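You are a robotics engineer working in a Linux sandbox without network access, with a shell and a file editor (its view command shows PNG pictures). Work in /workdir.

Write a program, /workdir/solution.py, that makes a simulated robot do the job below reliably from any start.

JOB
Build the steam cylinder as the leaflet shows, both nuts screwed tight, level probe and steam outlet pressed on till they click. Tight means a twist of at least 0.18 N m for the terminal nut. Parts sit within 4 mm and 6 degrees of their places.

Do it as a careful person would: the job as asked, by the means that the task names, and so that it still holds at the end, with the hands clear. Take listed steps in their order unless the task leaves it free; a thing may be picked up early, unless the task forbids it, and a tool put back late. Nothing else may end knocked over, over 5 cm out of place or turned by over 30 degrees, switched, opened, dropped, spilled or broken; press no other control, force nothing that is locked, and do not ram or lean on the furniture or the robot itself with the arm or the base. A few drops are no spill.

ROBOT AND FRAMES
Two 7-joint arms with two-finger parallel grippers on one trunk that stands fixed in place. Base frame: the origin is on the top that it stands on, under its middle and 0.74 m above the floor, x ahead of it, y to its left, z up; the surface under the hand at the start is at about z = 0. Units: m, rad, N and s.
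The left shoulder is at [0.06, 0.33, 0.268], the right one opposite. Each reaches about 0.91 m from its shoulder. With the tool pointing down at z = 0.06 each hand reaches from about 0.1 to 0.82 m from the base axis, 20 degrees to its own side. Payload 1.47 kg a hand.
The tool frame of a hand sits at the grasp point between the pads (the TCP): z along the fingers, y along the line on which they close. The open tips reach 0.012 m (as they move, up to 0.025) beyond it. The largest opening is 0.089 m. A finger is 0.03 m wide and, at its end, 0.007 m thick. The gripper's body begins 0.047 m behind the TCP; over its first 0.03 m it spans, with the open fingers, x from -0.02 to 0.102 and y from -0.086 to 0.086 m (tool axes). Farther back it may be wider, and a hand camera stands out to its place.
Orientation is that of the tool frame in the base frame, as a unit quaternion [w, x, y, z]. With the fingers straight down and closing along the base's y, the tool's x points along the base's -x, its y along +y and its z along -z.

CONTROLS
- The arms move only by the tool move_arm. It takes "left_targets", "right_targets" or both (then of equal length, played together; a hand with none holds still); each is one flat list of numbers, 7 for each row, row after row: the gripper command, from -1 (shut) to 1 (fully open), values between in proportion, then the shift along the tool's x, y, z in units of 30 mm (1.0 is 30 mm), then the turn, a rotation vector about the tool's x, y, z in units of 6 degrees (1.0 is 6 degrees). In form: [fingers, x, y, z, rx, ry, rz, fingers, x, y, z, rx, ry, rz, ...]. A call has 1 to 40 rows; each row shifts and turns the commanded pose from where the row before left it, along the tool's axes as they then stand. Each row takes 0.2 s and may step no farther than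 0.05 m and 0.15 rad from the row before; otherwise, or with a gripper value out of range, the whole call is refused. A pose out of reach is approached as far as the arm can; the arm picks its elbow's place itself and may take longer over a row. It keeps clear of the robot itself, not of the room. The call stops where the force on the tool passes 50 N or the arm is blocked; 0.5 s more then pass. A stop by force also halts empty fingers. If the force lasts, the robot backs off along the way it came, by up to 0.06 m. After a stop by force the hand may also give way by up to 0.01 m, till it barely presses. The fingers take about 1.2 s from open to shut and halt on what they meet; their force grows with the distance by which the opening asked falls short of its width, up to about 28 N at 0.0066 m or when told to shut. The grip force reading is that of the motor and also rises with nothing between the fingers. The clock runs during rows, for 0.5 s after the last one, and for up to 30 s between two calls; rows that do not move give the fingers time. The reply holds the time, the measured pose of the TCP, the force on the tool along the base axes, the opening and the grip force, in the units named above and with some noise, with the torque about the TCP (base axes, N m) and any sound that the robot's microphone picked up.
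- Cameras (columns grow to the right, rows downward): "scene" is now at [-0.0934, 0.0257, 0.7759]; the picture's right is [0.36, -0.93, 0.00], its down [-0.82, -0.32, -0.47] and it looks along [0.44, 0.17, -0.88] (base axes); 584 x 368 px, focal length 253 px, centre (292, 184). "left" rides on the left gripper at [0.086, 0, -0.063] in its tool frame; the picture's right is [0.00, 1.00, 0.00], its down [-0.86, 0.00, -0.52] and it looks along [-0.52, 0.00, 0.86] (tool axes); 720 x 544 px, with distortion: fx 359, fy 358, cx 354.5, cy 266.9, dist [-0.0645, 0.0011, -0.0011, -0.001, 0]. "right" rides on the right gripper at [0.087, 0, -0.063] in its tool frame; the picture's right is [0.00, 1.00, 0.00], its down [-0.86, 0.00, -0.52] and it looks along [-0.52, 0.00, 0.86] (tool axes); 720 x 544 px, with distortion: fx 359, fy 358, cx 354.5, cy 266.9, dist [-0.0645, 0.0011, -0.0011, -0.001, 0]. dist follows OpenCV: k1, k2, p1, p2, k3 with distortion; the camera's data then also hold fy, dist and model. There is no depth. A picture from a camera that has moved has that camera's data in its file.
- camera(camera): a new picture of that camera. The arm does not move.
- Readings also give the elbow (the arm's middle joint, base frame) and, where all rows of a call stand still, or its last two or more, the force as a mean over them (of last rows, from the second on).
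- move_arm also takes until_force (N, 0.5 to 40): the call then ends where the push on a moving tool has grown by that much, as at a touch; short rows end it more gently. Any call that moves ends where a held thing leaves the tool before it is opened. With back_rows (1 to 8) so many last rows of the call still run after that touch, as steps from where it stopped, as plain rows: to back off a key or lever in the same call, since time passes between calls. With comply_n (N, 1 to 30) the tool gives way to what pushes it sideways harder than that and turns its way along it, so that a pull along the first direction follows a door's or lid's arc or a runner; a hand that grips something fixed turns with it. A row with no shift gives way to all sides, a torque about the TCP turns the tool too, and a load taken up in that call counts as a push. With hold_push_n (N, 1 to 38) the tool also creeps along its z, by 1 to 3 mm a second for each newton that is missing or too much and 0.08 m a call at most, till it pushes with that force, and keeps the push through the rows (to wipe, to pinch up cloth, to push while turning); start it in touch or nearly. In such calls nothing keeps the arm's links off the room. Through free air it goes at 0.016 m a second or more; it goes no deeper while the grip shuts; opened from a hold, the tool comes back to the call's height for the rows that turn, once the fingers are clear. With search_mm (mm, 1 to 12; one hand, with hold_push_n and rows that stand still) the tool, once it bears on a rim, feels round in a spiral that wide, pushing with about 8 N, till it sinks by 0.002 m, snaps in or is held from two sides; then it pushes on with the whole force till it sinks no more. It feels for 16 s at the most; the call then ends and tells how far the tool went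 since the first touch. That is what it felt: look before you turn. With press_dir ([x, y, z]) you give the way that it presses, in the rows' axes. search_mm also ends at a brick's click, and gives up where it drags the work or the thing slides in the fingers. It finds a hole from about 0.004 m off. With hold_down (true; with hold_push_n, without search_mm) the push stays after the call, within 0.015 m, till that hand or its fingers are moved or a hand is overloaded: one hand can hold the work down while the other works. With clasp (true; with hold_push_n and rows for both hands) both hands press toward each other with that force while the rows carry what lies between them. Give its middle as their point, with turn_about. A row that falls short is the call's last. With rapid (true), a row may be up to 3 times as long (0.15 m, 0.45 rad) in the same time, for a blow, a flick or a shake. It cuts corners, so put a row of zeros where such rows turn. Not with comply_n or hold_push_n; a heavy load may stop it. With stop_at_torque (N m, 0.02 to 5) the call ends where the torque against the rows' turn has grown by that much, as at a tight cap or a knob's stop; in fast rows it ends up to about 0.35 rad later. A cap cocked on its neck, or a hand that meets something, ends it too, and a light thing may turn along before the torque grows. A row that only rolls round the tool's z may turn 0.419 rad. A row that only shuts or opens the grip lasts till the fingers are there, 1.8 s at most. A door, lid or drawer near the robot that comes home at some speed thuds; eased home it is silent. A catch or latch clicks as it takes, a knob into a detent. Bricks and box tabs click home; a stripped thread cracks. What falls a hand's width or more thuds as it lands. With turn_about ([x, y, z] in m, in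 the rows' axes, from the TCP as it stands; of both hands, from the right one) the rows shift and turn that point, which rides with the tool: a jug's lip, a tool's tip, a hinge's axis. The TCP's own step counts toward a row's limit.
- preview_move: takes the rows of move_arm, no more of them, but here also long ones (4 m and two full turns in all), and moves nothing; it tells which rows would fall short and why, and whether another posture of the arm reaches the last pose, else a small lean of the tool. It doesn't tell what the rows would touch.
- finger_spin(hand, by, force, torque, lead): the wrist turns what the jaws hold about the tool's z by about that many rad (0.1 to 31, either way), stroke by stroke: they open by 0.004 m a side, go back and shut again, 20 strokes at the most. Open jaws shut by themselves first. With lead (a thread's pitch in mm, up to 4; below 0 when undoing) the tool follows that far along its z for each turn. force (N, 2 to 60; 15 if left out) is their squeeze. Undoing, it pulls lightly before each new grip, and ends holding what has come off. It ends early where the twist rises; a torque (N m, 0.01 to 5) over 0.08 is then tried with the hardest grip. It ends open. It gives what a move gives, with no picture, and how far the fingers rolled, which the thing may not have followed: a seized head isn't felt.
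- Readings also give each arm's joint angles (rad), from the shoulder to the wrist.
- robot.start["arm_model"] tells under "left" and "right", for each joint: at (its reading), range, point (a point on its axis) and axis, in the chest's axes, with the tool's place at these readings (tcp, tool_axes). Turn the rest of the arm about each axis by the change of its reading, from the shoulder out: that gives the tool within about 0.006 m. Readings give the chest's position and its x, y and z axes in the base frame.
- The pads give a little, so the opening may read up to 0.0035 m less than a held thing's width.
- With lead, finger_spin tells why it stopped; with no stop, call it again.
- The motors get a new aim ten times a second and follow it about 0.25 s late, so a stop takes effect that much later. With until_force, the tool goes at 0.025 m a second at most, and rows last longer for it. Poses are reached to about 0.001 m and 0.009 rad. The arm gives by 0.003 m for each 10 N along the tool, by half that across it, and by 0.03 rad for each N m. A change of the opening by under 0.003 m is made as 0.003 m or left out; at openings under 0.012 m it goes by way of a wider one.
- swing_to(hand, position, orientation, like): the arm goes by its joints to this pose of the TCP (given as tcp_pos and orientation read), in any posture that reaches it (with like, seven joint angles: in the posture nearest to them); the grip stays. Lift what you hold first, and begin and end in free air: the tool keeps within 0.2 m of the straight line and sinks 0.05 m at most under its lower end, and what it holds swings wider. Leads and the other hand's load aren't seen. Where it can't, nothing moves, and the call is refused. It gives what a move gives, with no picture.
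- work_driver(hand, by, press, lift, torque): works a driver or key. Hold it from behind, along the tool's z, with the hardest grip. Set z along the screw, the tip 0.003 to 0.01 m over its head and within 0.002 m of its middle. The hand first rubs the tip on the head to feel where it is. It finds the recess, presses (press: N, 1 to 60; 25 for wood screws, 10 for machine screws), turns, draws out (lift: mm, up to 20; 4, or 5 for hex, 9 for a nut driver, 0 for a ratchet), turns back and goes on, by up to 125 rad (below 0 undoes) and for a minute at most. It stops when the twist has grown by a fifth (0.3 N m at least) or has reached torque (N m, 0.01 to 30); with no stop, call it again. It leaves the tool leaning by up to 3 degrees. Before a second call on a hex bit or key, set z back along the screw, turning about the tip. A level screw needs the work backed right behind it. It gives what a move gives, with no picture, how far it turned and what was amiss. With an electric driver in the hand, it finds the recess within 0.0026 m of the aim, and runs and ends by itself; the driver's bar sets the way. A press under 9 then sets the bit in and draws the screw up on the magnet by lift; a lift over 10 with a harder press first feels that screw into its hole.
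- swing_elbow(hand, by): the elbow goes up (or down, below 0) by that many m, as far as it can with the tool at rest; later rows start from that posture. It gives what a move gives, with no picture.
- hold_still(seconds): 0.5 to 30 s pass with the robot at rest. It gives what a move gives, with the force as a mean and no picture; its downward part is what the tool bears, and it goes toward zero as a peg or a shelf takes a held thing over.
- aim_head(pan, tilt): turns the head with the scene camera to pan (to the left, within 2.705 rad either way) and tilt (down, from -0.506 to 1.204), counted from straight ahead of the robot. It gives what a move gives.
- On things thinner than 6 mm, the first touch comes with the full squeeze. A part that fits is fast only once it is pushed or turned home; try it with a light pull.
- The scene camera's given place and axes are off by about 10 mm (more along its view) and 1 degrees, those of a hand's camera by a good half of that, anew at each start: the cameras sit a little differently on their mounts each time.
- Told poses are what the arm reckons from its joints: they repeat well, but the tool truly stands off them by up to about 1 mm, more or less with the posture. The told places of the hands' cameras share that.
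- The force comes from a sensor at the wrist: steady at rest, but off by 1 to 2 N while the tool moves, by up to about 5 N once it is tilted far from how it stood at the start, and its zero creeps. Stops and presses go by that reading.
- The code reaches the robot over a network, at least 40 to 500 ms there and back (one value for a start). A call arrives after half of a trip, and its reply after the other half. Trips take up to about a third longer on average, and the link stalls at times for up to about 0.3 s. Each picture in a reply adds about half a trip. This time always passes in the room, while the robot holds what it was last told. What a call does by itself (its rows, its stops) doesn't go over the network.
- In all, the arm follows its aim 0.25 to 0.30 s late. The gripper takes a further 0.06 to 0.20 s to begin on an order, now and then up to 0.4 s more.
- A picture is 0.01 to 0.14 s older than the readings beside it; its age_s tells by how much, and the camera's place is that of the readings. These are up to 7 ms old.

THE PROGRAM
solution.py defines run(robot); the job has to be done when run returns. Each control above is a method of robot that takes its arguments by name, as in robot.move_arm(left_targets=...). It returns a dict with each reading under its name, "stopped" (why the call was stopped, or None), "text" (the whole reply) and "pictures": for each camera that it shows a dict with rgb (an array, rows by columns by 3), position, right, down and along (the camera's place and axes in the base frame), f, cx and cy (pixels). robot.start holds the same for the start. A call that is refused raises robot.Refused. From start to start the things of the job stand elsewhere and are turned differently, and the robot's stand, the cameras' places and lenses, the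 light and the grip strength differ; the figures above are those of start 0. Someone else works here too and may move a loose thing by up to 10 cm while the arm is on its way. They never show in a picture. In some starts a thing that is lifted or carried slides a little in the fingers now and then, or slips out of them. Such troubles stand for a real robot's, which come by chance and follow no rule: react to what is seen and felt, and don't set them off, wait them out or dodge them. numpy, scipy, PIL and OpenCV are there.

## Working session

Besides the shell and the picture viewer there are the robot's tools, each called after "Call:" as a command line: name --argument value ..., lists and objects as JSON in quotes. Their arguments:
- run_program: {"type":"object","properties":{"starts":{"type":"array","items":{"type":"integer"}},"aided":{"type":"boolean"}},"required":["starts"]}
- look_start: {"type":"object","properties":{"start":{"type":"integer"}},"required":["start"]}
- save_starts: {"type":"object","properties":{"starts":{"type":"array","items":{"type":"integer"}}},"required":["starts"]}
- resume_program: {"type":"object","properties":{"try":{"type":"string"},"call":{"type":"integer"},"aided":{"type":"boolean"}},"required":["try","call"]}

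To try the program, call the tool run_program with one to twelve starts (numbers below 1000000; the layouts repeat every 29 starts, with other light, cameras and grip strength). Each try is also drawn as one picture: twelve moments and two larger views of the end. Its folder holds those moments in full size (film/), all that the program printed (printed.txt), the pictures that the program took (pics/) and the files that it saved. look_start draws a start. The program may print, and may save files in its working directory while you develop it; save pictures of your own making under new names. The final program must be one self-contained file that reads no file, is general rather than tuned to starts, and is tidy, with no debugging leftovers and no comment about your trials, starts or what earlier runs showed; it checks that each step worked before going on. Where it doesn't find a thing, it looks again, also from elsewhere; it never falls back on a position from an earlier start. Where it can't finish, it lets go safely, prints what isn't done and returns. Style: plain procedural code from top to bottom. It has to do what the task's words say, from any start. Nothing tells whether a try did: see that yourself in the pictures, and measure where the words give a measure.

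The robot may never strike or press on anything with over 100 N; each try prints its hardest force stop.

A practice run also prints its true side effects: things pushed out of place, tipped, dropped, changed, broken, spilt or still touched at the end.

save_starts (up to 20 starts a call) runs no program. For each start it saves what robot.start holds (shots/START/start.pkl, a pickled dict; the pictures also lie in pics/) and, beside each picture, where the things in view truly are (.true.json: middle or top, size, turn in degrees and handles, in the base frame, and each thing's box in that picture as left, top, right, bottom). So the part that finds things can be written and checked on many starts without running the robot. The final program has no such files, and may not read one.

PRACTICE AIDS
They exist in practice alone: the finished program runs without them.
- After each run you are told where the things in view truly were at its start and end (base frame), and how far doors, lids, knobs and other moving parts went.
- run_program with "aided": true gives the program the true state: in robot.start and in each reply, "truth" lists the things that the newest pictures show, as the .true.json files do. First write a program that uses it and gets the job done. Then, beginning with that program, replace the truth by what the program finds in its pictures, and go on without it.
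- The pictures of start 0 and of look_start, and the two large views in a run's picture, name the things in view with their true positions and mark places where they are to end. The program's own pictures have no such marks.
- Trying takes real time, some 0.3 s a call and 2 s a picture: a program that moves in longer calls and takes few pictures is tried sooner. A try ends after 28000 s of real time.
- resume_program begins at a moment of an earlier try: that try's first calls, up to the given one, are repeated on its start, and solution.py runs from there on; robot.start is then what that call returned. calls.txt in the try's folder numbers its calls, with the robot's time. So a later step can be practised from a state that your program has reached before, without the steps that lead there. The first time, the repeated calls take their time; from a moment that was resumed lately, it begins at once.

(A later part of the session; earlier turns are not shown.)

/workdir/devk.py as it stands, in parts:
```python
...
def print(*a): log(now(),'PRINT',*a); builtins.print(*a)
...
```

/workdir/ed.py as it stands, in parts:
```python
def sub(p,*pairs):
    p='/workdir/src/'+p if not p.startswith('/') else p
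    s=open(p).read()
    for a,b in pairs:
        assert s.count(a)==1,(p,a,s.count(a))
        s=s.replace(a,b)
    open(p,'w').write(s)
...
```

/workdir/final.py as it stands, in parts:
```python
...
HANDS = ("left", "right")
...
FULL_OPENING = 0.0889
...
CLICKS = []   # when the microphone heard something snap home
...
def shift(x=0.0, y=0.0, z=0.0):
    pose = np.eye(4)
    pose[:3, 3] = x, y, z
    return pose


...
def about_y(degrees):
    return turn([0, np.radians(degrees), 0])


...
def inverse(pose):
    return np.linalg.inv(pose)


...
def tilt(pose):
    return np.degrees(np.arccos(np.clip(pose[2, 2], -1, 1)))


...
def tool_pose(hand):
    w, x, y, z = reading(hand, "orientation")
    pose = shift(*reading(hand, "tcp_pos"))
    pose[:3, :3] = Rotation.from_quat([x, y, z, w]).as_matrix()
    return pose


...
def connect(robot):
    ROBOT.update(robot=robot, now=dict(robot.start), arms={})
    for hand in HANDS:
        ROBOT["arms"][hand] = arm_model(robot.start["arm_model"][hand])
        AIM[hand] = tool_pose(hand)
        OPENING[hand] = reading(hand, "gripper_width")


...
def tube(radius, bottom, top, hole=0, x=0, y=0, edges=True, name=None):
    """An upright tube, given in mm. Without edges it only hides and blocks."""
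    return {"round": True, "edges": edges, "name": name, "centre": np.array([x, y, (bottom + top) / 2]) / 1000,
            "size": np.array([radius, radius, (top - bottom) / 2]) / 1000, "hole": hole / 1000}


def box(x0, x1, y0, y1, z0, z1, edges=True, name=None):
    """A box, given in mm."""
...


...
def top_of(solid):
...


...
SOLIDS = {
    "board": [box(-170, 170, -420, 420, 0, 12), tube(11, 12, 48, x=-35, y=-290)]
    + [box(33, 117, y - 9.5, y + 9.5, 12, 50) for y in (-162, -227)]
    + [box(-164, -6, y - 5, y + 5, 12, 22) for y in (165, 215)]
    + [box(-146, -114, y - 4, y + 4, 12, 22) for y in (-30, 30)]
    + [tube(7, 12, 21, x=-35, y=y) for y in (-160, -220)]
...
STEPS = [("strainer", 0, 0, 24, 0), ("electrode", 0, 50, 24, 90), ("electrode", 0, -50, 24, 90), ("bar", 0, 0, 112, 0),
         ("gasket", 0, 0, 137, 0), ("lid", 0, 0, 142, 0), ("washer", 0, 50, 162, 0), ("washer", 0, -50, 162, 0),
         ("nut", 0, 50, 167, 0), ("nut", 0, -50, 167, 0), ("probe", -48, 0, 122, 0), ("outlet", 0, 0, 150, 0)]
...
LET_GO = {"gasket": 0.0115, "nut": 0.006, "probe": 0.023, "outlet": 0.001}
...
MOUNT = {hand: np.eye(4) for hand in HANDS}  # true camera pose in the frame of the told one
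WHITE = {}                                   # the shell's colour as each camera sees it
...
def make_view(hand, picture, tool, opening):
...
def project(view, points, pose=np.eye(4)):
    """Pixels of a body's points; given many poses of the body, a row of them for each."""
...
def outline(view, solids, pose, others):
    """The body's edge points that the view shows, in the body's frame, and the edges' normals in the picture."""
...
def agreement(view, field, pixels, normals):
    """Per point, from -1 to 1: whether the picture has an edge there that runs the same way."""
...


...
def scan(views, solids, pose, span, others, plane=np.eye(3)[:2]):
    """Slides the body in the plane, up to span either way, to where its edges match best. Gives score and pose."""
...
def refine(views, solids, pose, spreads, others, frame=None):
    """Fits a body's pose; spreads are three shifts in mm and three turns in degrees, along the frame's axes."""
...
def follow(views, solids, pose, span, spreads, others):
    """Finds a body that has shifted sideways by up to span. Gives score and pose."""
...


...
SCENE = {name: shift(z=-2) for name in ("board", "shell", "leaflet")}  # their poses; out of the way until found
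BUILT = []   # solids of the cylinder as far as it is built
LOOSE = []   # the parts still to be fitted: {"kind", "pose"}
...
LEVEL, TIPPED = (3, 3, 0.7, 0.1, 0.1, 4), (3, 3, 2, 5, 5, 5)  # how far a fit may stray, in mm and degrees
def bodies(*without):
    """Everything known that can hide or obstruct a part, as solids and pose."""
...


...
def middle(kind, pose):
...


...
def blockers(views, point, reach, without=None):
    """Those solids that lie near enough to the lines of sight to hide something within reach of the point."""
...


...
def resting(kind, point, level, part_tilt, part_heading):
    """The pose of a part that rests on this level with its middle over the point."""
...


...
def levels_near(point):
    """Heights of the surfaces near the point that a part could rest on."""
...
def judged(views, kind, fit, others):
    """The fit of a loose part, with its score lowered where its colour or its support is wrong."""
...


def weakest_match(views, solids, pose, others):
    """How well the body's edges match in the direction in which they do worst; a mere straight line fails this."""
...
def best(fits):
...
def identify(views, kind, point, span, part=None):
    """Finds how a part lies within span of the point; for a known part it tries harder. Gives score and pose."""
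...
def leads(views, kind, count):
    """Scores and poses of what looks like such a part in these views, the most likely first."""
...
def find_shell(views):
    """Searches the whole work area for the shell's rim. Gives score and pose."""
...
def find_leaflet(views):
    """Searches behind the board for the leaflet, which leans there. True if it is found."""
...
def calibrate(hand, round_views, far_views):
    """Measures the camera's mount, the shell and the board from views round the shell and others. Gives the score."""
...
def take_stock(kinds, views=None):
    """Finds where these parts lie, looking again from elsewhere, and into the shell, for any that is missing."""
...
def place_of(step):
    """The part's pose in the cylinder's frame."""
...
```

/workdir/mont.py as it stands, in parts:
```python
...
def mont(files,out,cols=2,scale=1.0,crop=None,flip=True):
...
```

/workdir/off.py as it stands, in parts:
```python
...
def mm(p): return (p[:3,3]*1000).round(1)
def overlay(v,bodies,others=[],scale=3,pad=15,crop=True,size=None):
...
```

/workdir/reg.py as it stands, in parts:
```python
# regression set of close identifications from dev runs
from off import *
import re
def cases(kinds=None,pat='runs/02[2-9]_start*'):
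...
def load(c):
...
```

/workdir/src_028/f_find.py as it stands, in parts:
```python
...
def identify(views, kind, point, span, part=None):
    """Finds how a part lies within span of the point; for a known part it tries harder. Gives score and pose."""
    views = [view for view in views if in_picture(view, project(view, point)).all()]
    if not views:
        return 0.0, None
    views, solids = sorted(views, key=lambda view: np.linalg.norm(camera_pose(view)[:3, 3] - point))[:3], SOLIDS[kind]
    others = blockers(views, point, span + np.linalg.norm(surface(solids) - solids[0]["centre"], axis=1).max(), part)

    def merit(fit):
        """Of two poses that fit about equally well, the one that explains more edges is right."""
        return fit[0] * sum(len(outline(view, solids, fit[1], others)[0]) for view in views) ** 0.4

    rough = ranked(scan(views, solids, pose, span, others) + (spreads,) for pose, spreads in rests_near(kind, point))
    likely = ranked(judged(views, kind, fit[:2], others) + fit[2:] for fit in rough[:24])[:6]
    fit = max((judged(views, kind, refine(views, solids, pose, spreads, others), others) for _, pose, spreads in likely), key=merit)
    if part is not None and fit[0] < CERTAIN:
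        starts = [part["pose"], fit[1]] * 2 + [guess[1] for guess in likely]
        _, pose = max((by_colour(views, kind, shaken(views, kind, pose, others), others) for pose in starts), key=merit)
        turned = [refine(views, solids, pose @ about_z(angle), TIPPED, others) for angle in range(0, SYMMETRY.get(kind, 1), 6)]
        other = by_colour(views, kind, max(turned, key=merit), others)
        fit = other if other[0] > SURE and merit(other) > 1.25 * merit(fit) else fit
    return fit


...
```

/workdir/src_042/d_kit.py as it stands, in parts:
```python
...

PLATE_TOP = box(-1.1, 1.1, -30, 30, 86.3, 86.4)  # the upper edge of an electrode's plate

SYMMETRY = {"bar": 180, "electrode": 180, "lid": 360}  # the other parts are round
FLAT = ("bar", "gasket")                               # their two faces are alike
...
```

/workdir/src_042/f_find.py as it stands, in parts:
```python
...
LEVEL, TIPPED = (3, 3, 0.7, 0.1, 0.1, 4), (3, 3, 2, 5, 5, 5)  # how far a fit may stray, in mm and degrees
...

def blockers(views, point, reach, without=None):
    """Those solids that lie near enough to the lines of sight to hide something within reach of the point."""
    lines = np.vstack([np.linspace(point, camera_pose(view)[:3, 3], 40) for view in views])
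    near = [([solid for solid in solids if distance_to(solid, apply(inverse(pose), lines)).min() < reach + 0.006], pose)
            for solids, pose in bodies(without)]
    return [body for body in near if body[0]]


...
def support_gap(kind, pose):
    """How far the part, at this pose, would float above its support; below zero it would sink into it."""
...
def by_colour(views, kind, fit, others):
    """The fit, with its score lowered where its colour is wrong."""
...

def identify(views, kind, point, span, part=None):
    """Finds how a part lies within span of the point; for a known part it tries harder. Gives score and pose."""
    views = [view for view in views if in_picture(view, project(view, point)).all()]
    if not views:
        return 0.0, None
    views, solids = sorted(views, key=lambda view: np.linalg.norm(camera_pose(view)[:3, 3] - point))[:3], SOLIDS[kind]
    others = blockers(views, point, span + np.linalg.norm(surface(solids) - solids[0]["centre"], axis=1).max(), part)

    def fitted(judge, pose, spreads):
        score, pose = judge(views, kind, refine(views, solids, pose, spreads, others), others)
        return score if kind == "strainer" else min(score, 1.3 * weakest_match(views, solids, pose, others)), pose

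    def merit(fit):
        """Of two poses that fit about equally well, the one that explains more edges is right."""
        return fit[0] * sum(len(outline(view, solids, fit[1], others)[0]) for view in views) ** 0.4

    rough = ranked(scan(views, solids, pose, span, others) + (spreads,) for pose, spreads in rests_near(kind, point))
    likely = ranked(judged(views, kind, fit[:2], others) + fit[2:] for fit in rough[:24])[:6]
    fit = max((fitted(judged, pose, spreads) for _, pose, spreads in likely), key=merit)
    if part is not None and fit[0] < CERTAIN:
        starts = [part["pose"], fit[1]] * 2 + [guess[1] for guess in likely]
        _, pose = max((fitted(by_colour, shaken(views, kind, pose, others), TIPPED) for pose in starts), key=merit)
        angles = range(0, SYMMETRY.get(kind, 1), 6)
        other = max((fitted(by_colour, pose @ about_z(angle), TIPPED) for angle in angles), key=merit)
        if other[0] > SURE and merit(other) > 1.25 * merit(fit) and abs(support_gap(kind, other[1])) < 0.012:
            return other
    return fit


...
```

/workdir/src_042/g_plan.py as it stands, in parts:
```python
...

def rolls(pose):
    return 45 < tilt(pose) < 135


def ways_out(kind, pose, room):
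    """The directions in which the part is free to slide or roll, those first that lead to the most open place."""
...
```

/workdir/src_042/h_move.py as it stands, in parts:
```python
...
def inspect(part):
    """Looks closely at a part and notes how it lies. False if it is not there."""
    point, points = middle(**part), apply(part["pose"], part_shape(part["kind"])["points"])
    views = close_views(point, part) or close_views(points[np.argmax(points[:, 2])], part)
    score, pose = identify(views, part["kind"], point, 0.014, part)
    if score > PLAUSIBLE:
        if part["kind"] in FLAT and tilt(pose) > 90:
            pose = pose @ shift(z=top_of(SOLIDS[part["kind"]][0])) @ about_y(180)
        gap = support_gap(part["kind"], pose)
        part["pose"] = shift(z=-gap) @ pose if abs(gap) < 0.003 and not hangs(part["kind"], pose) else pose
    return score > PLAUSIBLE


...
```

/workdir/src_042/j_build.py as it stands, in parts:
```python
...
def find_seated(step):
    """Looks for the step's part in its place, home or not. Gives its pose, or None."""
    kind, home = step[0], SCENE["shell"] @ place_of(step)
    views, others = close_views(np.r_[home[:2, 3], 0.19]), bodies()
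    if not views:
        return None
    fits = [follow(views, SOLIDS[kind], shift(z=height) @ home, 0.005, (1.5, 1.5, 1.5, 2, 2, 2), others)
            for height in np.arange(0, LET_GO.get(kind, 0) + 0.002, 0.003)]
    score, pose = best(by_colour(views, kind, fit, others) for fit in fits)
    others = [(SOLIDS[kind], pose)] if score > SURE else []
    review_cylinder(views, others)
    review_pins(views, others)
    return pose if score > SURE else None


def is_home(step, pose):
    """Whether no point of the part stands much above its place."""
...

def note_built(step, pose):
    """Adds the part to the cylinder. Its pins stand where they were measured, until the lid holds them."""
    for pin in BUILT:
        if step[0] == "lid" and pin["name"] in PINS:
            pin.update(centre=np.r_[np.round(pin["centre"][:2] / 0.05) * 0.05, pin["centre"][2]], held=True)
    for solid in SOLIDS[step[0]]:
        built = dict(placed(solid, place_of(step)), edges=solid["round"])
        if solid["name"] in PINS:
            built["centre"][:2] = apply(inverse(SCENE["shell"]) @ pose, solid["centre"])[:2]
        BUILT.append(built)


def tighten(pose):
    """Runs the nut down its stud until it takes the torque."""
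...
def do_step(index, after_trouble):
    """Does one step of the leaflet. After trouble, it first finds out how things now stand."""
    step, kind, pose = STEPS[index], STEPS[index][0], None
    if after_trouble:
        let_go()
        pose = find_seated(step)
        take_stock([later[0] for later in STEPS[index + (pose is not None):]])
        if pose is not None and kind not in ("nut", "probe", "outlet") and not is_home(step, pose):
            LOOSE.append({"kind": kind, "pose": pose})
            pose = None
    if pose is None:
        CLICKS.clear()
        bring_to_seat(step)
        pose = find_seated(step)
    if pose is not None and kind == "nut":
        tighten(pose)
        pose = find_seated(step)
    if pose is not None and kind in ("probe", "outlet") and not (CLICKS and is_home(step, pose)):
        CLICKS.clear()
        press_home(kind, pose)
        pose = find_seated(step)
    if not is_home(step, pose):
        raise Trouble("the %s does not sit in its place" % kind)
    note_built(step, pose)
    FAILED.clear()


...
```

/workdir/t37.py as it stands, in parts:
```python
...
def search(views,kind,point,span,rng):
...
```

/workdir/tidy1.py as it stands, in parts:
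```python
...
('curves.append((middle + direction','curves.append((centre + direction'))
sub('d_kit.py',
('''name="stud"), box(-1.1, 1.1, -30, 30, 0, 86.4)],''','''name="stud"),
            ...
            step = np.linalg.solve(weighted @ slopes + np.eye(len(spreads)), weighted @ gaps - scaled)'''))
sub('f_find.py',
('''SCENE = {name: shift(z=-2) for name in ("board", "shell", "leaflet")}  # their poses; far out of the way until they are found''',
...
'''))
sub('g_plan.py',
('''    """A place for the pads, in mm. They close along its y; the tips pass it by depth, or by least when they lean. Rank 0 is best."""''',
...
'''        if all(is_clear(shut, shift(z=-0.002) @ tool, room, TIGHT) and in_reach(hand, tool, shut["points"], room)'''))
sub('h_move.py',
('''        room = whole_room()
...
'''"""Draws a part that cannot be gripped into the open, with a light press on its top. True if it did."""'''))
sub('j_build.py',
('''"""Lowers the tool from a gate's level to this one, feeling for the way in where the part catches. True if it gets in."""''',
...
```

```bash
cd /workdir; cat > pm.py <<'E'
# pm.py run out.png call call ... : pictures of a run by call number
import sys,glob,cv2,numpy as np,os
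from mont import mont
def pics(d):
    cams=[int(l.split()[0]) for l in open(d+'/calls.txt') if l.split()[-1]=='camera']
    fs=sorted((f for f in glob.glob(d+'/pics/*.png') if not os.path.basename(f).startswith('000')),key=lambda f:int(os.path.basename(f).split('_')[0]))
    return cams,fs
if __name__=='__main__':
    cams,fs=pics(sys.argv[1]); print(len(cams),len(fs)); print([(c,os.path.basename(f)) for c,f in zip(cams,fs)][-100:][:40])
E
python3 pm.py runs/043_start265; ls runs/043_start265/pics | tail -4; wc -l runs/043_start265/calls.txt; head -12 runs/043_start265/calls.txt; ls runs/043_start265/pics | head -12
```

```text
137 137
[(212, '245_right.png'), (217, '250_right.png'), (229, '263_right.png'), (246, '282_left.png'), (249, '285_left.png'), (253, '289_left.png'), (256, '292_left.png'), (261, '297_left.png'), (273, '310_left.png'), (284, '322_left.png'), (287, '325_left.png'), (291, '329_left.png'), (294, '332_left.png'), (299, '337_left.png'), (311, '350_left.png'), (325, '365_left.png'), (340, '381_left.png'), (343, '384_left.png'), (347, '388_left.png'), (350, '391_left.png'), (358, '400_left.png'), (370, '412_left.png'), (381, '424_left.png'), (384, '427_left.png'), (388, '431_left.png'), (391, '434_left.png'), (396, '439_left.png'), (408, '452_left.png'), (419, '463_left.png'), (422, '466_left.png'), (428, '473_right.png'), (431, '476_right.png'), (442, '487_left.png'), (454, '500_left.png'), (462, '508_left.png'), (465, '511_left.png'), (472, '518_left.png'), (491, '543_left.png'), (494, '546_left.png'), (496, '548_left.png')]
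875_right.json
875_right.png
886_left.json
886_left.png
831 runs/043_start265/calls.txt
1 2.8 s swing_to
2 10.2 s swing_to
3 11.0 s move_arm
4 11.1 s camera
5 13.2 s swing_to
6 13.3 s camera
7 15.9 s swing_to
8 16.0 s preview_move
9 16.8 s move_arm
10 16.9 s camera
11 17.2 s preview_move
12 20.4 s move_arm
000_left.json
000_left.png
000_right.json
000_right.png
000_scene.json
000_scene.png
005_left.json
005_left.png
007_left.json
007_left.png
012_left.json
012_left.png
```

```bash
cd /workdir; python3 - <<'E'
from mont import mont
d='runs/043_start265/pics/'
mont([d+n+'.png' for n in ('500_left','508_left','511_left','518_left','543_left','546_left')],'o.png',3,0.7,flip=False)
E
```

```text
(no output)
```

View /workdir/o.png

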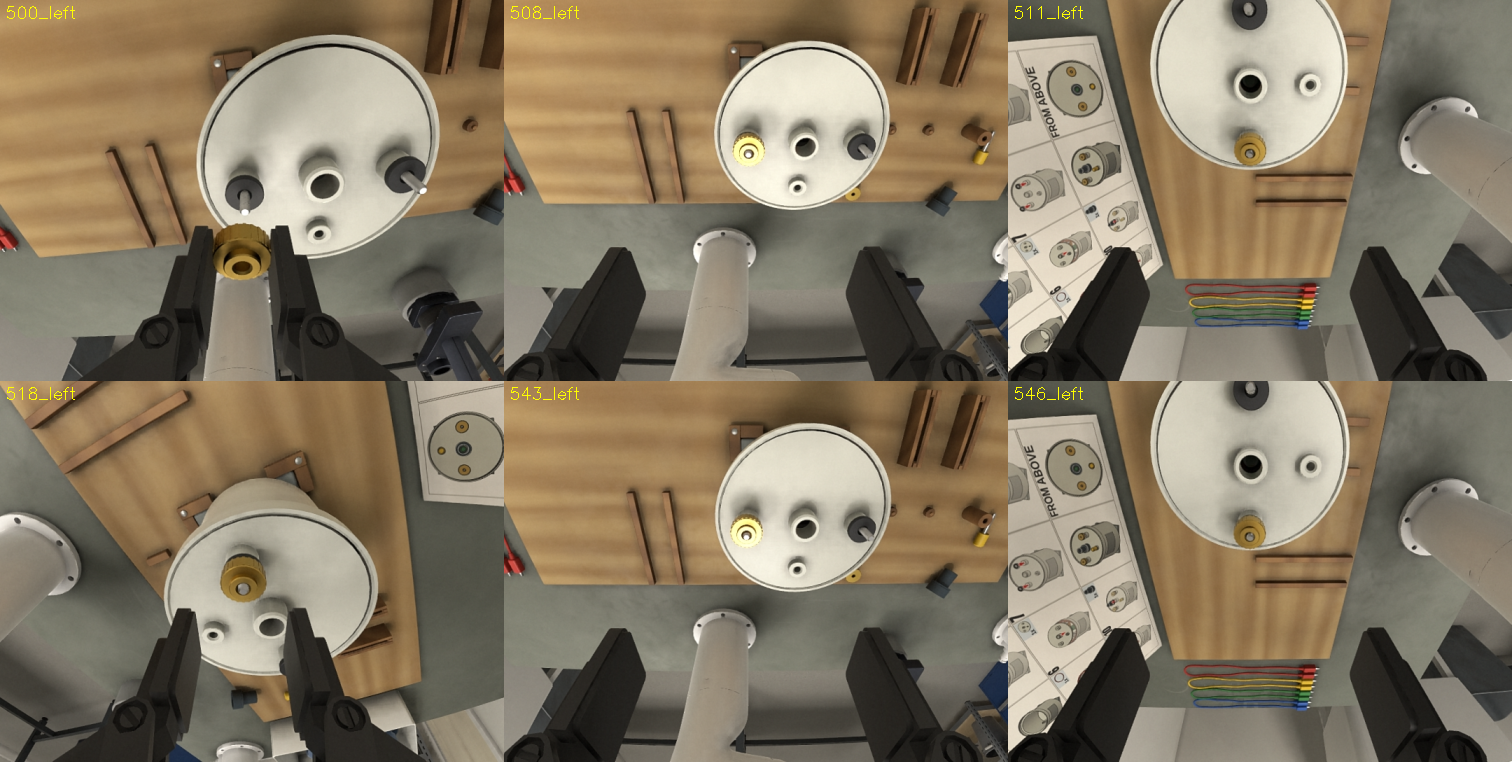

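```bash
cd /workdir; cat > rp.py <<'E'
# replay of perception on the pictures of a run without logs
exec(open('/workdir/off.py').read())
import json
_s=pickle.load(open('/workdir/shots/0/start.pkl','rb'))
class _R: start=_s
connect(_R)
_REL={h:inverse(tool_pose(h))@make_view(h,_s['pictures'][h],None,0)['told'] for h in HANDS}
def PV(d,n,opening=FULL_OPENING):
    f=glob.glob('%s/pics/%03d_*.png'%(d,n))[0]; hand=f.split('_')[-1][:-4]
    p=json.load(open(f[:-4]+'.json')); p['rgb']=cv2.imread(f)[:,:,::-1].copy()
    v=make_view(hand,p,None,opening); v['tool']=v['told']@inverse(_REL[hand]); v['n']=n; return v
def bearings(d):
    ns=sorted(int(os.path.basename(f).split('_')[0]) for f in glob.glob(d+'/pics/*.png'))[3:15]
    vs=[PV(d,n) for n in ns]; BUILT[:]=[dict(s) for s in SOLIDS['shell']]
    _,SCENE['shell']=find_shell(vs[:2])
    for k,h in enumerate(HANDS):
        MOUNT[h]=np.eye(4); print('cal',calibrate(h,vs[6*k+2:6*k+6],vs[6*k:6*k+2]),mm(MOUNT[h]))
    far=vs[:2]+vs[6:8]; find_leaflet(far); return far
E
cat > t92.py <<'E'
exec(open('rp.py').read())
d='runs/043_start265'; far=bearings(d)
take_stock.__globals__['overview']=None
for s,p in leads(far,'nut',2): print('lead %.2f'%s,np.round(middle('nut',p)*1000),tilt(p))
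pickle.dump((MOUNT,WHITE,SCENE),open('st265.pkl','wb'))
views=[PV(d,n) for n in (473,476)]
point=np.array([.157,.004,.007])
print(identify(views,'nut',point,0.014,{'kind':'nut','pose':shift(.157,.004,0)}))
others=blockers(views,point,.03)
ims=[]
for t in (0,180):
    p=resting('nut',point,0,t,0); _,p=scan(views,SOLIDS['nut'],p,.014,others)
    s,p=judged(views,'nut',refine(views,SOLIDS['nut'],p,LEVEL,others),others)
    print(t,s,weakest_match(views,SOLIDS['nut'],p,others),sum(len(outline(v,SOLIDS['nut'],p,others)[0]) for v in views),mm(p))
    ims+=[overlay(v,[(SOLIDS['nut'],p)],others,size=350) for v in views]
mont(ims,'o.png',4,flip=False)
E
python3 t92.py
```

```text
cal 0.6624346421900723 [ 2.  -0.9  4.9]
cal 0.5595006881800237 [ -2.4   5.  -10.4]
lead 0.53 [212. 109.  22.] 0.0017122715171490517
lead 0.52 [157.   5.   8.] 0.0015999305817984506
lead 0.23 [276. -91.  25.] 90.0039064381719
lead 0.09 [427. 173.  25.] 89.9993694427512
(np.float64(0.5471501665248302), array([[ 1.  ,  0.04,  0.02,  0.16],
       [-0.04,  1.  ,  0.06,  0.  ],
       [-0.01, -0.06,  1.  , -0.  ],
       [ 0.  ,  0.  ,  0.  ,  1.  ]]))
0 0.39884761945031216 0.7089286673799483 141 [156.6   5.5  -2.2]
180 0.44382977926403555 0.6603514014380647 221 [156.6   5.1  14.3]
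```

View /workdir/o.png

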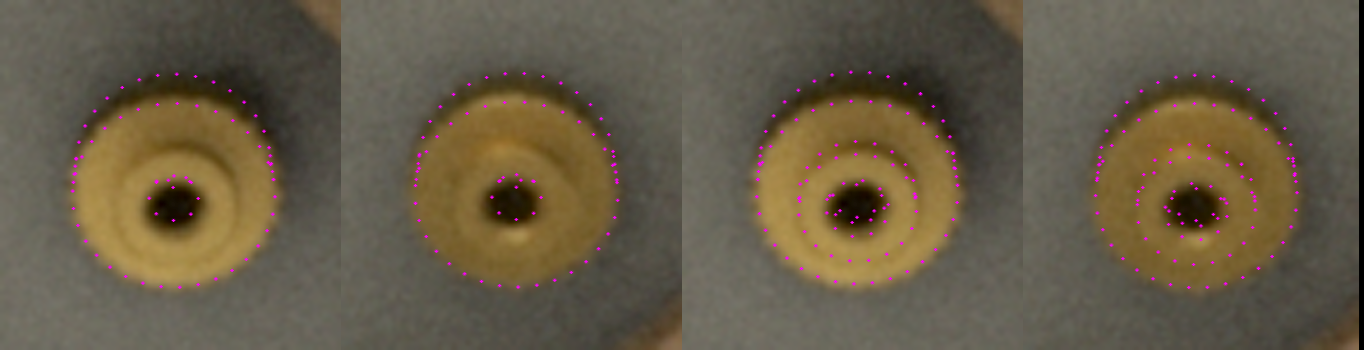

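```bash
cd /workdir; cat > t93.py <<'E'
exec(open('rp.py').read())
exec(open('reg.py').read().replace('from off import *',''))
part_no=int(sys.argv[1])
RIM=tube(7.4,0,4)
def collar(views,pose,others):
    tot=n=0
    for v in views:
        pts,nor=outline(v,[RIM],pose,[(SOLIDS['nut'][:1],pose)]+others)
        tot+=agreement(v,'sharp',project(v,pts,pose),nor).sum(); n+=len(pts)
    return tot/(n+5)
def both(views,point,part):
    others=blockers(views,point,.03,part); out=[]
    for t in (0,180):
        fits=[]
        for level in levels_near(point):
            p=resting('nut',point,level,t,0); _,p=scan(views,SOLIDS['nut'],p,.008,others)
            fits.append(judged(views,'nut',refine(views,SOLIDS['nut'],p,LEVEL,others),others))
        s,p=best(fits); out+=[s,sum(len(outline(v,SOLIDS['nut'],p,others)[0]) for v in views)]
    return out+[collar(views,p,others)]
R=[]
cs=[c for c in cases(['nut'],'runs/0[234][0-9]_start*') if c[5] in (0,180,179)]
for c in cs[part_no::2]:
    try:
        views,part=load(c); R.append([c[0],c[1],c[5],c[4]]+both(views,c[3],part))
    except Exception as e: pass
if part_no==0:
    m,w,sc=pickle.load(open('st265.pkl','rb')); MOUNT.update(m); WHITE.update(w); SCENE.update(sc); BUILT[:]=SOLIDS['shell']; LOOSE[:]=[]
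    R.append(['265',[473,476],180,0]+both([PV('runs/043_start265',n) for n in (473,476)],np.array([.157,.004,.007]),None))
pickle.dump(R,open('t93_%d.pkl'%part_no,'wb'))
E
python3 t93.py 0 & python3 t93.py 1; wait; python3 - <<'E'
import pickle,numpy as np
R=pickle.load(open('t93_0.pkl','rb'))+pickle.load(open('t93_1.pkl','rb'))
up=[r for r in R if r[2]==0]; dn=[r for r in R if r[2]]
f=lambda r:'%s %s said %.0f up %.2f dn %.2f ratio %.2f collar %.2f'%(r[0][-13:],r[1],r[3],r[4],r[6],r[6]*r[7]**.4/(r[4]*r[5]**.4),r[8])
print(len(up),len(dn)); print(np.percentile([r[8] for r in up],[0,50,90,99,100]))
for r in sorted(up,key=lambda r:-r[8])[:6]: print(f(r))
print()
for r in sorted(dn,key=lambda r:r[8]): print(f(r))
E
```

```text
240 56
[-0.05945498  0.00091544  0.00749964  0.03355447  0.16370261]
/027_start129 [538, 539] said 34 up 0.06 dn 0.05 ratio 0.96 collar 0.16
037_start1031 [69, 70] said 0 up 0.50 dn 0.31 ratio 0.73 collar 0.06
/029_start190 [67, 68] said 0 up 0.45 dn 0.31 ratio 0.79 collar 0.04
/027_start129 [441, 442] said 0 up 0.50 dn 0.27 ratio 0.64 collar 0.03
s/035_start16 [25, 26] said 177 up 0.57 dn 0.28 ratio 0.60 collar 0.02
s/022_start69 [111, 112] said 0 up 0.60 dn 0.28 ratio 0.56 collar 0.02

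/027_start134 [584, 585] said 5 up 0.39 dn 0.21 ratio 0.64 collar 0.36
265 [473, 476] said 0 up 0.40 dn 0.44 ratio 1.33 collar 0.37
041_start1077 [91, 92] said 180 up 0.39 dn 0.47 ratio 1.43 collar 0.46
s/023_start98 [168, 169] said 180 up 0.41 dn 0.47 ratio 1.39 collar 0.50
/029_start178 [76, 77] said 180 up 0.39 dn 0.51 ratio 1.55 collar 0.52
/031_start215 [78, 79] said 180 up 0.36 dn 0.51 ratio 1.68 collar 0.53
s/023_start98 [170, 171] said 0 up 0.39 dn 0.45 ratio 1.41 collar 0.54
s/022_start62 [89, 90] said 0 up 0.46 dn 0.52 ratio 1.38 collar 0.54
/029_start178 [80, 81] said 180 up 0.30 dn 0.48 ratio 1.78 collar 0.54
037_start1027 [78, 79] said 180 up 0.34 dn 0.50 ratio 1.78 collar 0.55
/027_start131 [319, 320] said 180 up 0.42 dn 0.48 ratio 1.37 collar 0.56
/027_start131 [321, 322] said 180 up 0.43 dn 0.47 ratio 1.33 collar 0.57
s/023_start88 [104, 105] said 0 up 0.38 dn 0.45 ratio 1.41 collar 0.58
041_start1077 [95, 96] said 180 up 0.34 dn 0.52 ratio 1.82 collar 0.58
s/023_start88 [106, 107] said 180 up 0.39 dn 0.46 ratio 1.41 collar 0.59
s/023_start99 [102, 103] said 180 up 0.37 dn 0.48 ratio 1.56 collar 0.59
s/023_start88 [117, 118] said 180 up 0.34 dn 0.45 ratio 1.59 collar 0.60
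037_start1019 [100, 101] said 180 up 0.37 dn 0.52 ratio 1.71 collar 0.60
/028_start159 [119, 120] said 180 up 0.33 dn 0.55 ratio 1.83 collar 0.61
/028_start159 [108, 109] said 180 up 0.36 dn 0.56 ratio 1.70 collar 0.61
/029_start186 [93, 94] said 180 up 0.36 dn 0.53 ratio 1.76 collar 0.61
s/023_start88 [128, 129] said 0 up 0.42 dn 0.47 ratio 1.34 collar 0.61
037_start1019 [115, 116] said 180 up 0.28 dn 0.52 ratio 2.09 collar 0.61
037_start1019 [111, 112] said 180 up 0.43 dn 0.51 ratio 1.43 collar 0.61
s/023_start99 [98, 99] said 180 up 0.39 dn 0.54 ratio 1.65 collar 0.63
s/023_start91 [76, 77] said 180 up 0.41 dn 0.52 ratio 1.54 collar 0.63
s/023_start99 [96, 97] said 180 up 0.41 dn 0.55 ratio 1.61 collar 0.63
/027_start134 [580, 581] said 180 up 0.35 dn 0.50 ratio 1.72 collar 0.63
s/023_start88 [126, 127] said 0 up 0.40 dn 0.45 ratio 1.35 collar 0.64
s/023_start91 [95, 96] said 180 up 0.37 dn 0.53 ratio 1.72 collar 0.64
/031_start207 [67, 68] said 180 up 0.47 dn 0.56 ratio 1.44 collar 0.64
s/023_start91 [80, 81] said 180 up 0.35 dn 0.51 ratio 1.61 collar 0.64
s/023_start88 [115, 116] said 180 up 0.39 dn 0.48 ratio 1.49 collar 0.65
/031_start207 [71, 72] said 180 up 0.36 dn 0.57 ratio 1.91 collar 0.65
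/031_start215 [82, 83] said 180 up 0.35 dn 0.57 ratio 1.98 collar 0.66
s/023_start91 [93, 94] said 180 up 0.37 dn 0.53 ratio 1.61 collar 0.66
/027_start131 [302, 303] said 180 up 0.33 dn 0.49 ratio 1.78 collar 0.67
/027_start131 [306, 307] said 180 up 0.35 dn 0.60 ratio 2.04 collar 0.67
/027_start136 [370, 371] said 180 up 0.30 dn 0.46 ratio 1.76 collar 0.68
/027_start131 [292, 293] said 180 up 0.33 dn 0.50 ratio 1.71 collar 0.68
/028_start159 [123, 124] said 180 up 0.36 dn 0.52 ratio 1.73 collar 0.68
/028_start166 [78, 79] said 180 up 0.38 dn 0.51 ratio 1.51 collar 0.68
/028_start166 [89, 90] said 180 up 0.39 dn 0.48 ratio 1.47 collar 0.69
s/023_start99 [87, 88] said 180 up 0.38 dn 0.46 ratio 1.49 collar 0.69
/027_start134 [574, 575] said 180 up 0.40 dn 0.51 ratio 1.60 collar 0.70
/027_start134 [563, 564] said 180 up 0.44 dn 0.55 ratio 1.50 collar 0.70
/027_start134 [516, 517] said 180 up 0.46 dn 0.52 ratio 1.39 collar 0.71
/027_start134 [546, 547] said 180 up 0.45 dn 0.54 ratio 1.42 collar 0.71
/027_start136 [372, 373] said 180 up 0.38 dn 0.41 ratio 1.37 collar 0.71
/027_start134 [561, 562] said 180 up 0.45 dn 0.54 ratio 1.43 collar 0.71
/027_start136 [392, 393] said 180 up 0.29 dn 0.39 ratio 1.57 collar 0.71
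/027_start134 [531, 532] said 180 up 0.45 dn 0.54 ratio 1.45 collar 0.72
/027_start134 [576, 577] said 180 up 0.44 dn 0.52 ratio 1.49 collar 0.72
/027_start136 [390, 391] said 180 up 0.38 dn 0.44 ratio 1.44 collar 0.72
/027_start136 [380, 381] said 180 up 0.33 dn 0.42 ratio 1.49 collar 0.73
/027_start136 [382, 383] said 180 up 0.31 dn 0.45 ratio 1.68 collar 0.73
```

```bash
cd /workdir; python3 - <<'E'
from ed import sub
sub('d_kit.py',('''PLATE_TOP = box(-1.1, 1.1, -30, 30, 86.3, 86.4)  # the upper edge of an electrode's plate
''','''PLATE_TOP = box(-1.1, 1.1, -30, 30, 86.3, 86.4)  # the upper edge of an electrode's plate
NUT_COLLAR = tube(7.4, 0, 4)                     # it belongs under the nut
'''))
sub('f_find.py',('''def identify(views, kind, point, span, part=None):''','''def turned_over(kind, pose):
    """The pose of the part when it lies the other way up, with its main solid in the same place."""
    return pose @ shift(z=2 * SOLIDS[kind][0]["centre"][2]) @ about_y(180)


def which_way_up(views, kind, fit, others):
    """The fit, turned over if need be. A nut looks much the same either way up, but for the edge of its collar."""
    score, pose = fit
    if kind != "nut" or rolls(pose):
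        return fit
    collar_down, collar_up = sorted((pose, turned_over(kind, pose)), key=tilt)
    _, collar_up = refine(views, SOLIDS[kind], collar_up, TIPPED, others)
    matches = []
    for view in views:
        points, normals = outline(view, [NUT_COLLAR], collar_up, others + [(SOLIDS[kind][:1], collar_up)])
        matches += list(agreement(view, "sharp", project(view, points, collar_up), normals))
    shows = sum(matches) / (len(matches) + 5) > 0.18
    return fit if shows == (tilt(pose) > 90) else (score, collar_up if shows else collar_down)


def identify(views, kind, point, span, part=None):'''),
('''            return other
    return fit
''','''            fit = other
    return fit if part is None else which_way_up(views, kind, fit, others)
'''),
('''def blockers(views''','''def rolls(pose):
    return 45 < tilt(pose) < 135


def blockers(views'''))
sub('g_plan.py',('''def rolls(pose):
    return 45 < tilt(pose) < 135


''',''))
sub('h_move.py',('''pose = pose @ shift(z=top_of(SOLIDS[part["kind"]][0])) @ about_y(180)''','''pose = turned_over(part["kind"], pose)'''))
sub('j_build.py',('''    score, pose = best(by_colour(views, kind, fit, others) for fit in fits)
''','''    score, pose = which_way_up(views, kind, best(by_colour(views, kind, fit, others) for fit in fits), others)
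'''),
('''def note_built(step, pose):''','''def is_started(step, pose):
    """Whether a nut stands the right way up on its stud, or a push fit on its boss."""
    return pose is not None and step[0] in ("nut", "probe", "outlet") and tilt(pose) < 90


def note_built(step, pose):'''),
('''        if pose is not None and kind not in ("nut", "probe", "outlet") and not is_home(step, pose):''','''        if pose is not None and not (is_home(step, pose) or is_started(step, pose)):'''),
('''    if pose is not None and kind == "nut":
        tighten(pose)
        pose = find_seated(step)
    if pose is not None and kind in ("probe", "outlet") and not (CLICKS and is_home(step, pose)):
''','''    if is_started(step, pose) and kind == "nut":
        tighten(pose)
        pose = find_seated(step)
    elif is_started(step, pose) and not (CLICKS and is_home(step, pose)):
'''))
E
cat > t94.py <<'E'
exec(open('rp.py').read())
exec(open('reg.py').read().replace('from off import *',''))
k=int(sys.argv[1]); n=bad=0
ag0=which_way_up
cs=[c for c in cases(['nut'],'runs/0[234][0-9]_start*')]
for c in cs[k::2]:
    try: views,part=load(c)
    except Exception: continue
    if 'leaflet' not in SCENE: SCENE['leaflet']=shift(z=-2)
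    if part is None: part={'kind':'nut','pose':resting('nut',c[3],.012,0,0)}
    s,p=identify(views,'nut',c[3],0.014,part); n+=1
    if abs(tilt(p)-c[5])>12: bad+=1; print(c[0],c[1],'true',c[5],'said',c[4],'now %.0f %.2f'%(tilt(p),s))
print(n,bad)
if k==0:
    m,w,sc=pickle.load(open('st265.pkl','rb')); MOUNT.update(m); WHITE.update(w); SCENE.update(sc); BUILT[:]=SOLIDS['shell']; LOOSE[:]=[]
    s,p=identify([PV('runs/043_start265',n) for n in (473,476)],'nut',np.array([.157,.004,.007]),.014,{'kind':'nut','pose':shift(.157,.004,0)}); print(s,tilt(p),mm(p),support_gap('nut',p))
E
python3 t94.py 0 & python3 t94.py 1; wait
```

```text
runs/027_start134 [61, 62] true 16 said 90.0 now 88 0.32
runs/027_start134 [104, 105] true 17 said 90.0 now 90 0.17
runs/027_start134 [142, 143] true 17 said 90.0 now 90 0.18
runs/027_start134 [190, 191] true 17 said 89.7 now 90 0.32
runs/027_start134 [231, 232] true 17 said 90.0 now 89 0.30
runs/027_start134 [245, 246] true 17 said 90.0 now 90 0.18
runs/027_start134 [307, 308] true 17 said 90.0 now 90 0.23
runs/027_start134 [370, 371] true 17 said 90.0 now 89 0.30
runs/027_start134 [422, 423] true 21 said 90.0 now 90 0.26
runs/027_start134 [550, 551] true 23 said 20.5 now 90 0.27
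219 10
runs/027_start134 [90, 91] true 17 said 90.0 now 90 0.19
runs/027_start134 [116, 117] true 17 said 90.0 now 89 0.31
runs/027_start134 [212, 213] true 17 said 90.0 now 88 0.31
runs/027_start134 [239, 240] true 17 said 90.0 now 90 0.17
runs/027_start134 [268, 269] true 17 said 90.0 now 90 0.21
runs/027_start134 [315, 316] true 17 said 90.0 now 90 0.26
runs/027_start134 [353, 354] true 17 said 90.0 now 89 0.31
runs/027_start134 [395, 396] true 24 said 90.0 now 90 0.29
220 8
0.5368852790189022 177.61773780956784 [156.6   5.4  14.4] -0.00015948334138127934
```

```bash
cd /workdir; cat > t95.py <<'E'
exec(open('rp.py').read())
import re
k=int(sys.argv[1]); out=[]
def seated(views,step):
    kind, home = step[0], SCENE["shell"] @ place_of(step); others=bodies()
    fits = [follow(views, SOLIDS[kind], shift(z=height) @ home, 0.005, (1.5, 1.5, 1.5, 2, 2, 2), others) for height in np.arange(0, LET_GO.get(kind, 0) + 0.002, 0.003)]
    fit=best(by_colour(views, kind, fit, others) for fit in fits)
    cu=refine(views,SOLIDS['nut'],turned_over('nut',fit[1]),TIPPED,others)[1]; m=[]
    for view in views:
        points, normals = outline(view, [NUT_COLLAR], cu, others + [(SOLIDS[kind][:1], cu)])
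        m += list(agreement(view, "sharp", project(view, points, cu), normals))
    return fit[0],sum(m)/(len(m)+5),which_way_up(views,kind,fit,others)[1]
for d in (sorted(glob.glob('runs/03[1279]_start*'))+sorted(glob.glob('runs/041_start*')))[k::2]:
    if not os.path.exists(d+'/log.txt'): continue
    for l in open(d+'/log.txt'):
        m=re.search(r'STEP (\d+)',l)
        if m: st=STEPS[int(m.group(1))]
        m=re.search(r'seated v([\d,]+) \S+ dz \S+ nut',l)
        if m:
            views=[W(d,int(n)) for n in m.group(1).split(',')]
            if 'leaflet' not in SCENE: SCENE['leaflet']=shift(z=-2)
            s,c,p=seated(views,st); out.append((round(c,3),round(s,2),d,m.group(1)))
print(len(out),sorted(out)[-4:])
if k==0:
    m,w,sc=pickle.load(open('st265.pkl','rb')); MOUNT.update(m); WHITE.update(w); SCENE.update(sc); BUILT[:]=[dict(s) for s in SOLIDS['shell']]; LOOSE[:]=[]
    for st in STEPS[:8]: note_built(st,SCENE['shell']@place_of(st))
    for ns in ((508,511),(543,546)):
        s,c,p=seated([PV('runs/043_start265',n) for n in ns],STEPS[8]); print(s,c,tilt(p),mm(p))
    ims=[overlay(W('027.134',n),[(SOLIDS['nut'],resting('nut',np.array([t for t in W('027.134',n)['truth'] if 'nut' in t['name'] and 10<t['tilt']<30][0]['centre']),.012,0,0))],size=350,pad=50) for n in (61,62)]
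    print([t for t in W('027.134',61)['truth'] if 'nut' in t['name']])
    mont(ims,'o.png',2,flip=False)
E
python3 t95.py 0 & python3 t95.py 1; wait
```

```text
64 [(np.float64(0.035), np.float64(0.45), 'runs/037_start1027', '76,77'), (np.float64(0.039), np.float64(0.57), 'runs/037_start1025', '77,78'), (np.float64(0.04), np.float64(0.53), 'runs/041_start1078', '85,86'), (np.float64(0.045), np.float64(0.55), 'runs/037_start1025', '89,90')]
0.47151610415893036 0.6440933276886782 178.40463418337515 [354.3 280.2 181.8]
0.3945746786562439 0.6229896168790582 176.95159478808108 [355.3 283.2 180.7]
[{'name': 'terminal nut', 'centre': [0.336, 0.061, 0.021], 'size': [0.026, 0.026, 0.014], 'yaw': 58.0, 'tilt': 16, 'foot_top_z': [0.009, 0.032]}, {'name': 'terminal nut', 'centre': [0.331, -0.213, 0.019], 'size': [0.026, 0.026, 0.014], 'yaw': -43.0, 'tilt': 0, 'foot_top_z': [0.012, 0.026]}]
72 [(np.float64(0.04), np.float64(0.57), 'runs/031_start215', '97,98'), (np.float64(0.041), np.float64(0.45), 'runs/037_start1018', '74,75'), (np.float64(0.044), np.float64(0.58), 'runs/037_start1031', '80,81'), (np.float64(0.046), np.float64(0.55), 'runs/037_start1031', '89,90')]
```

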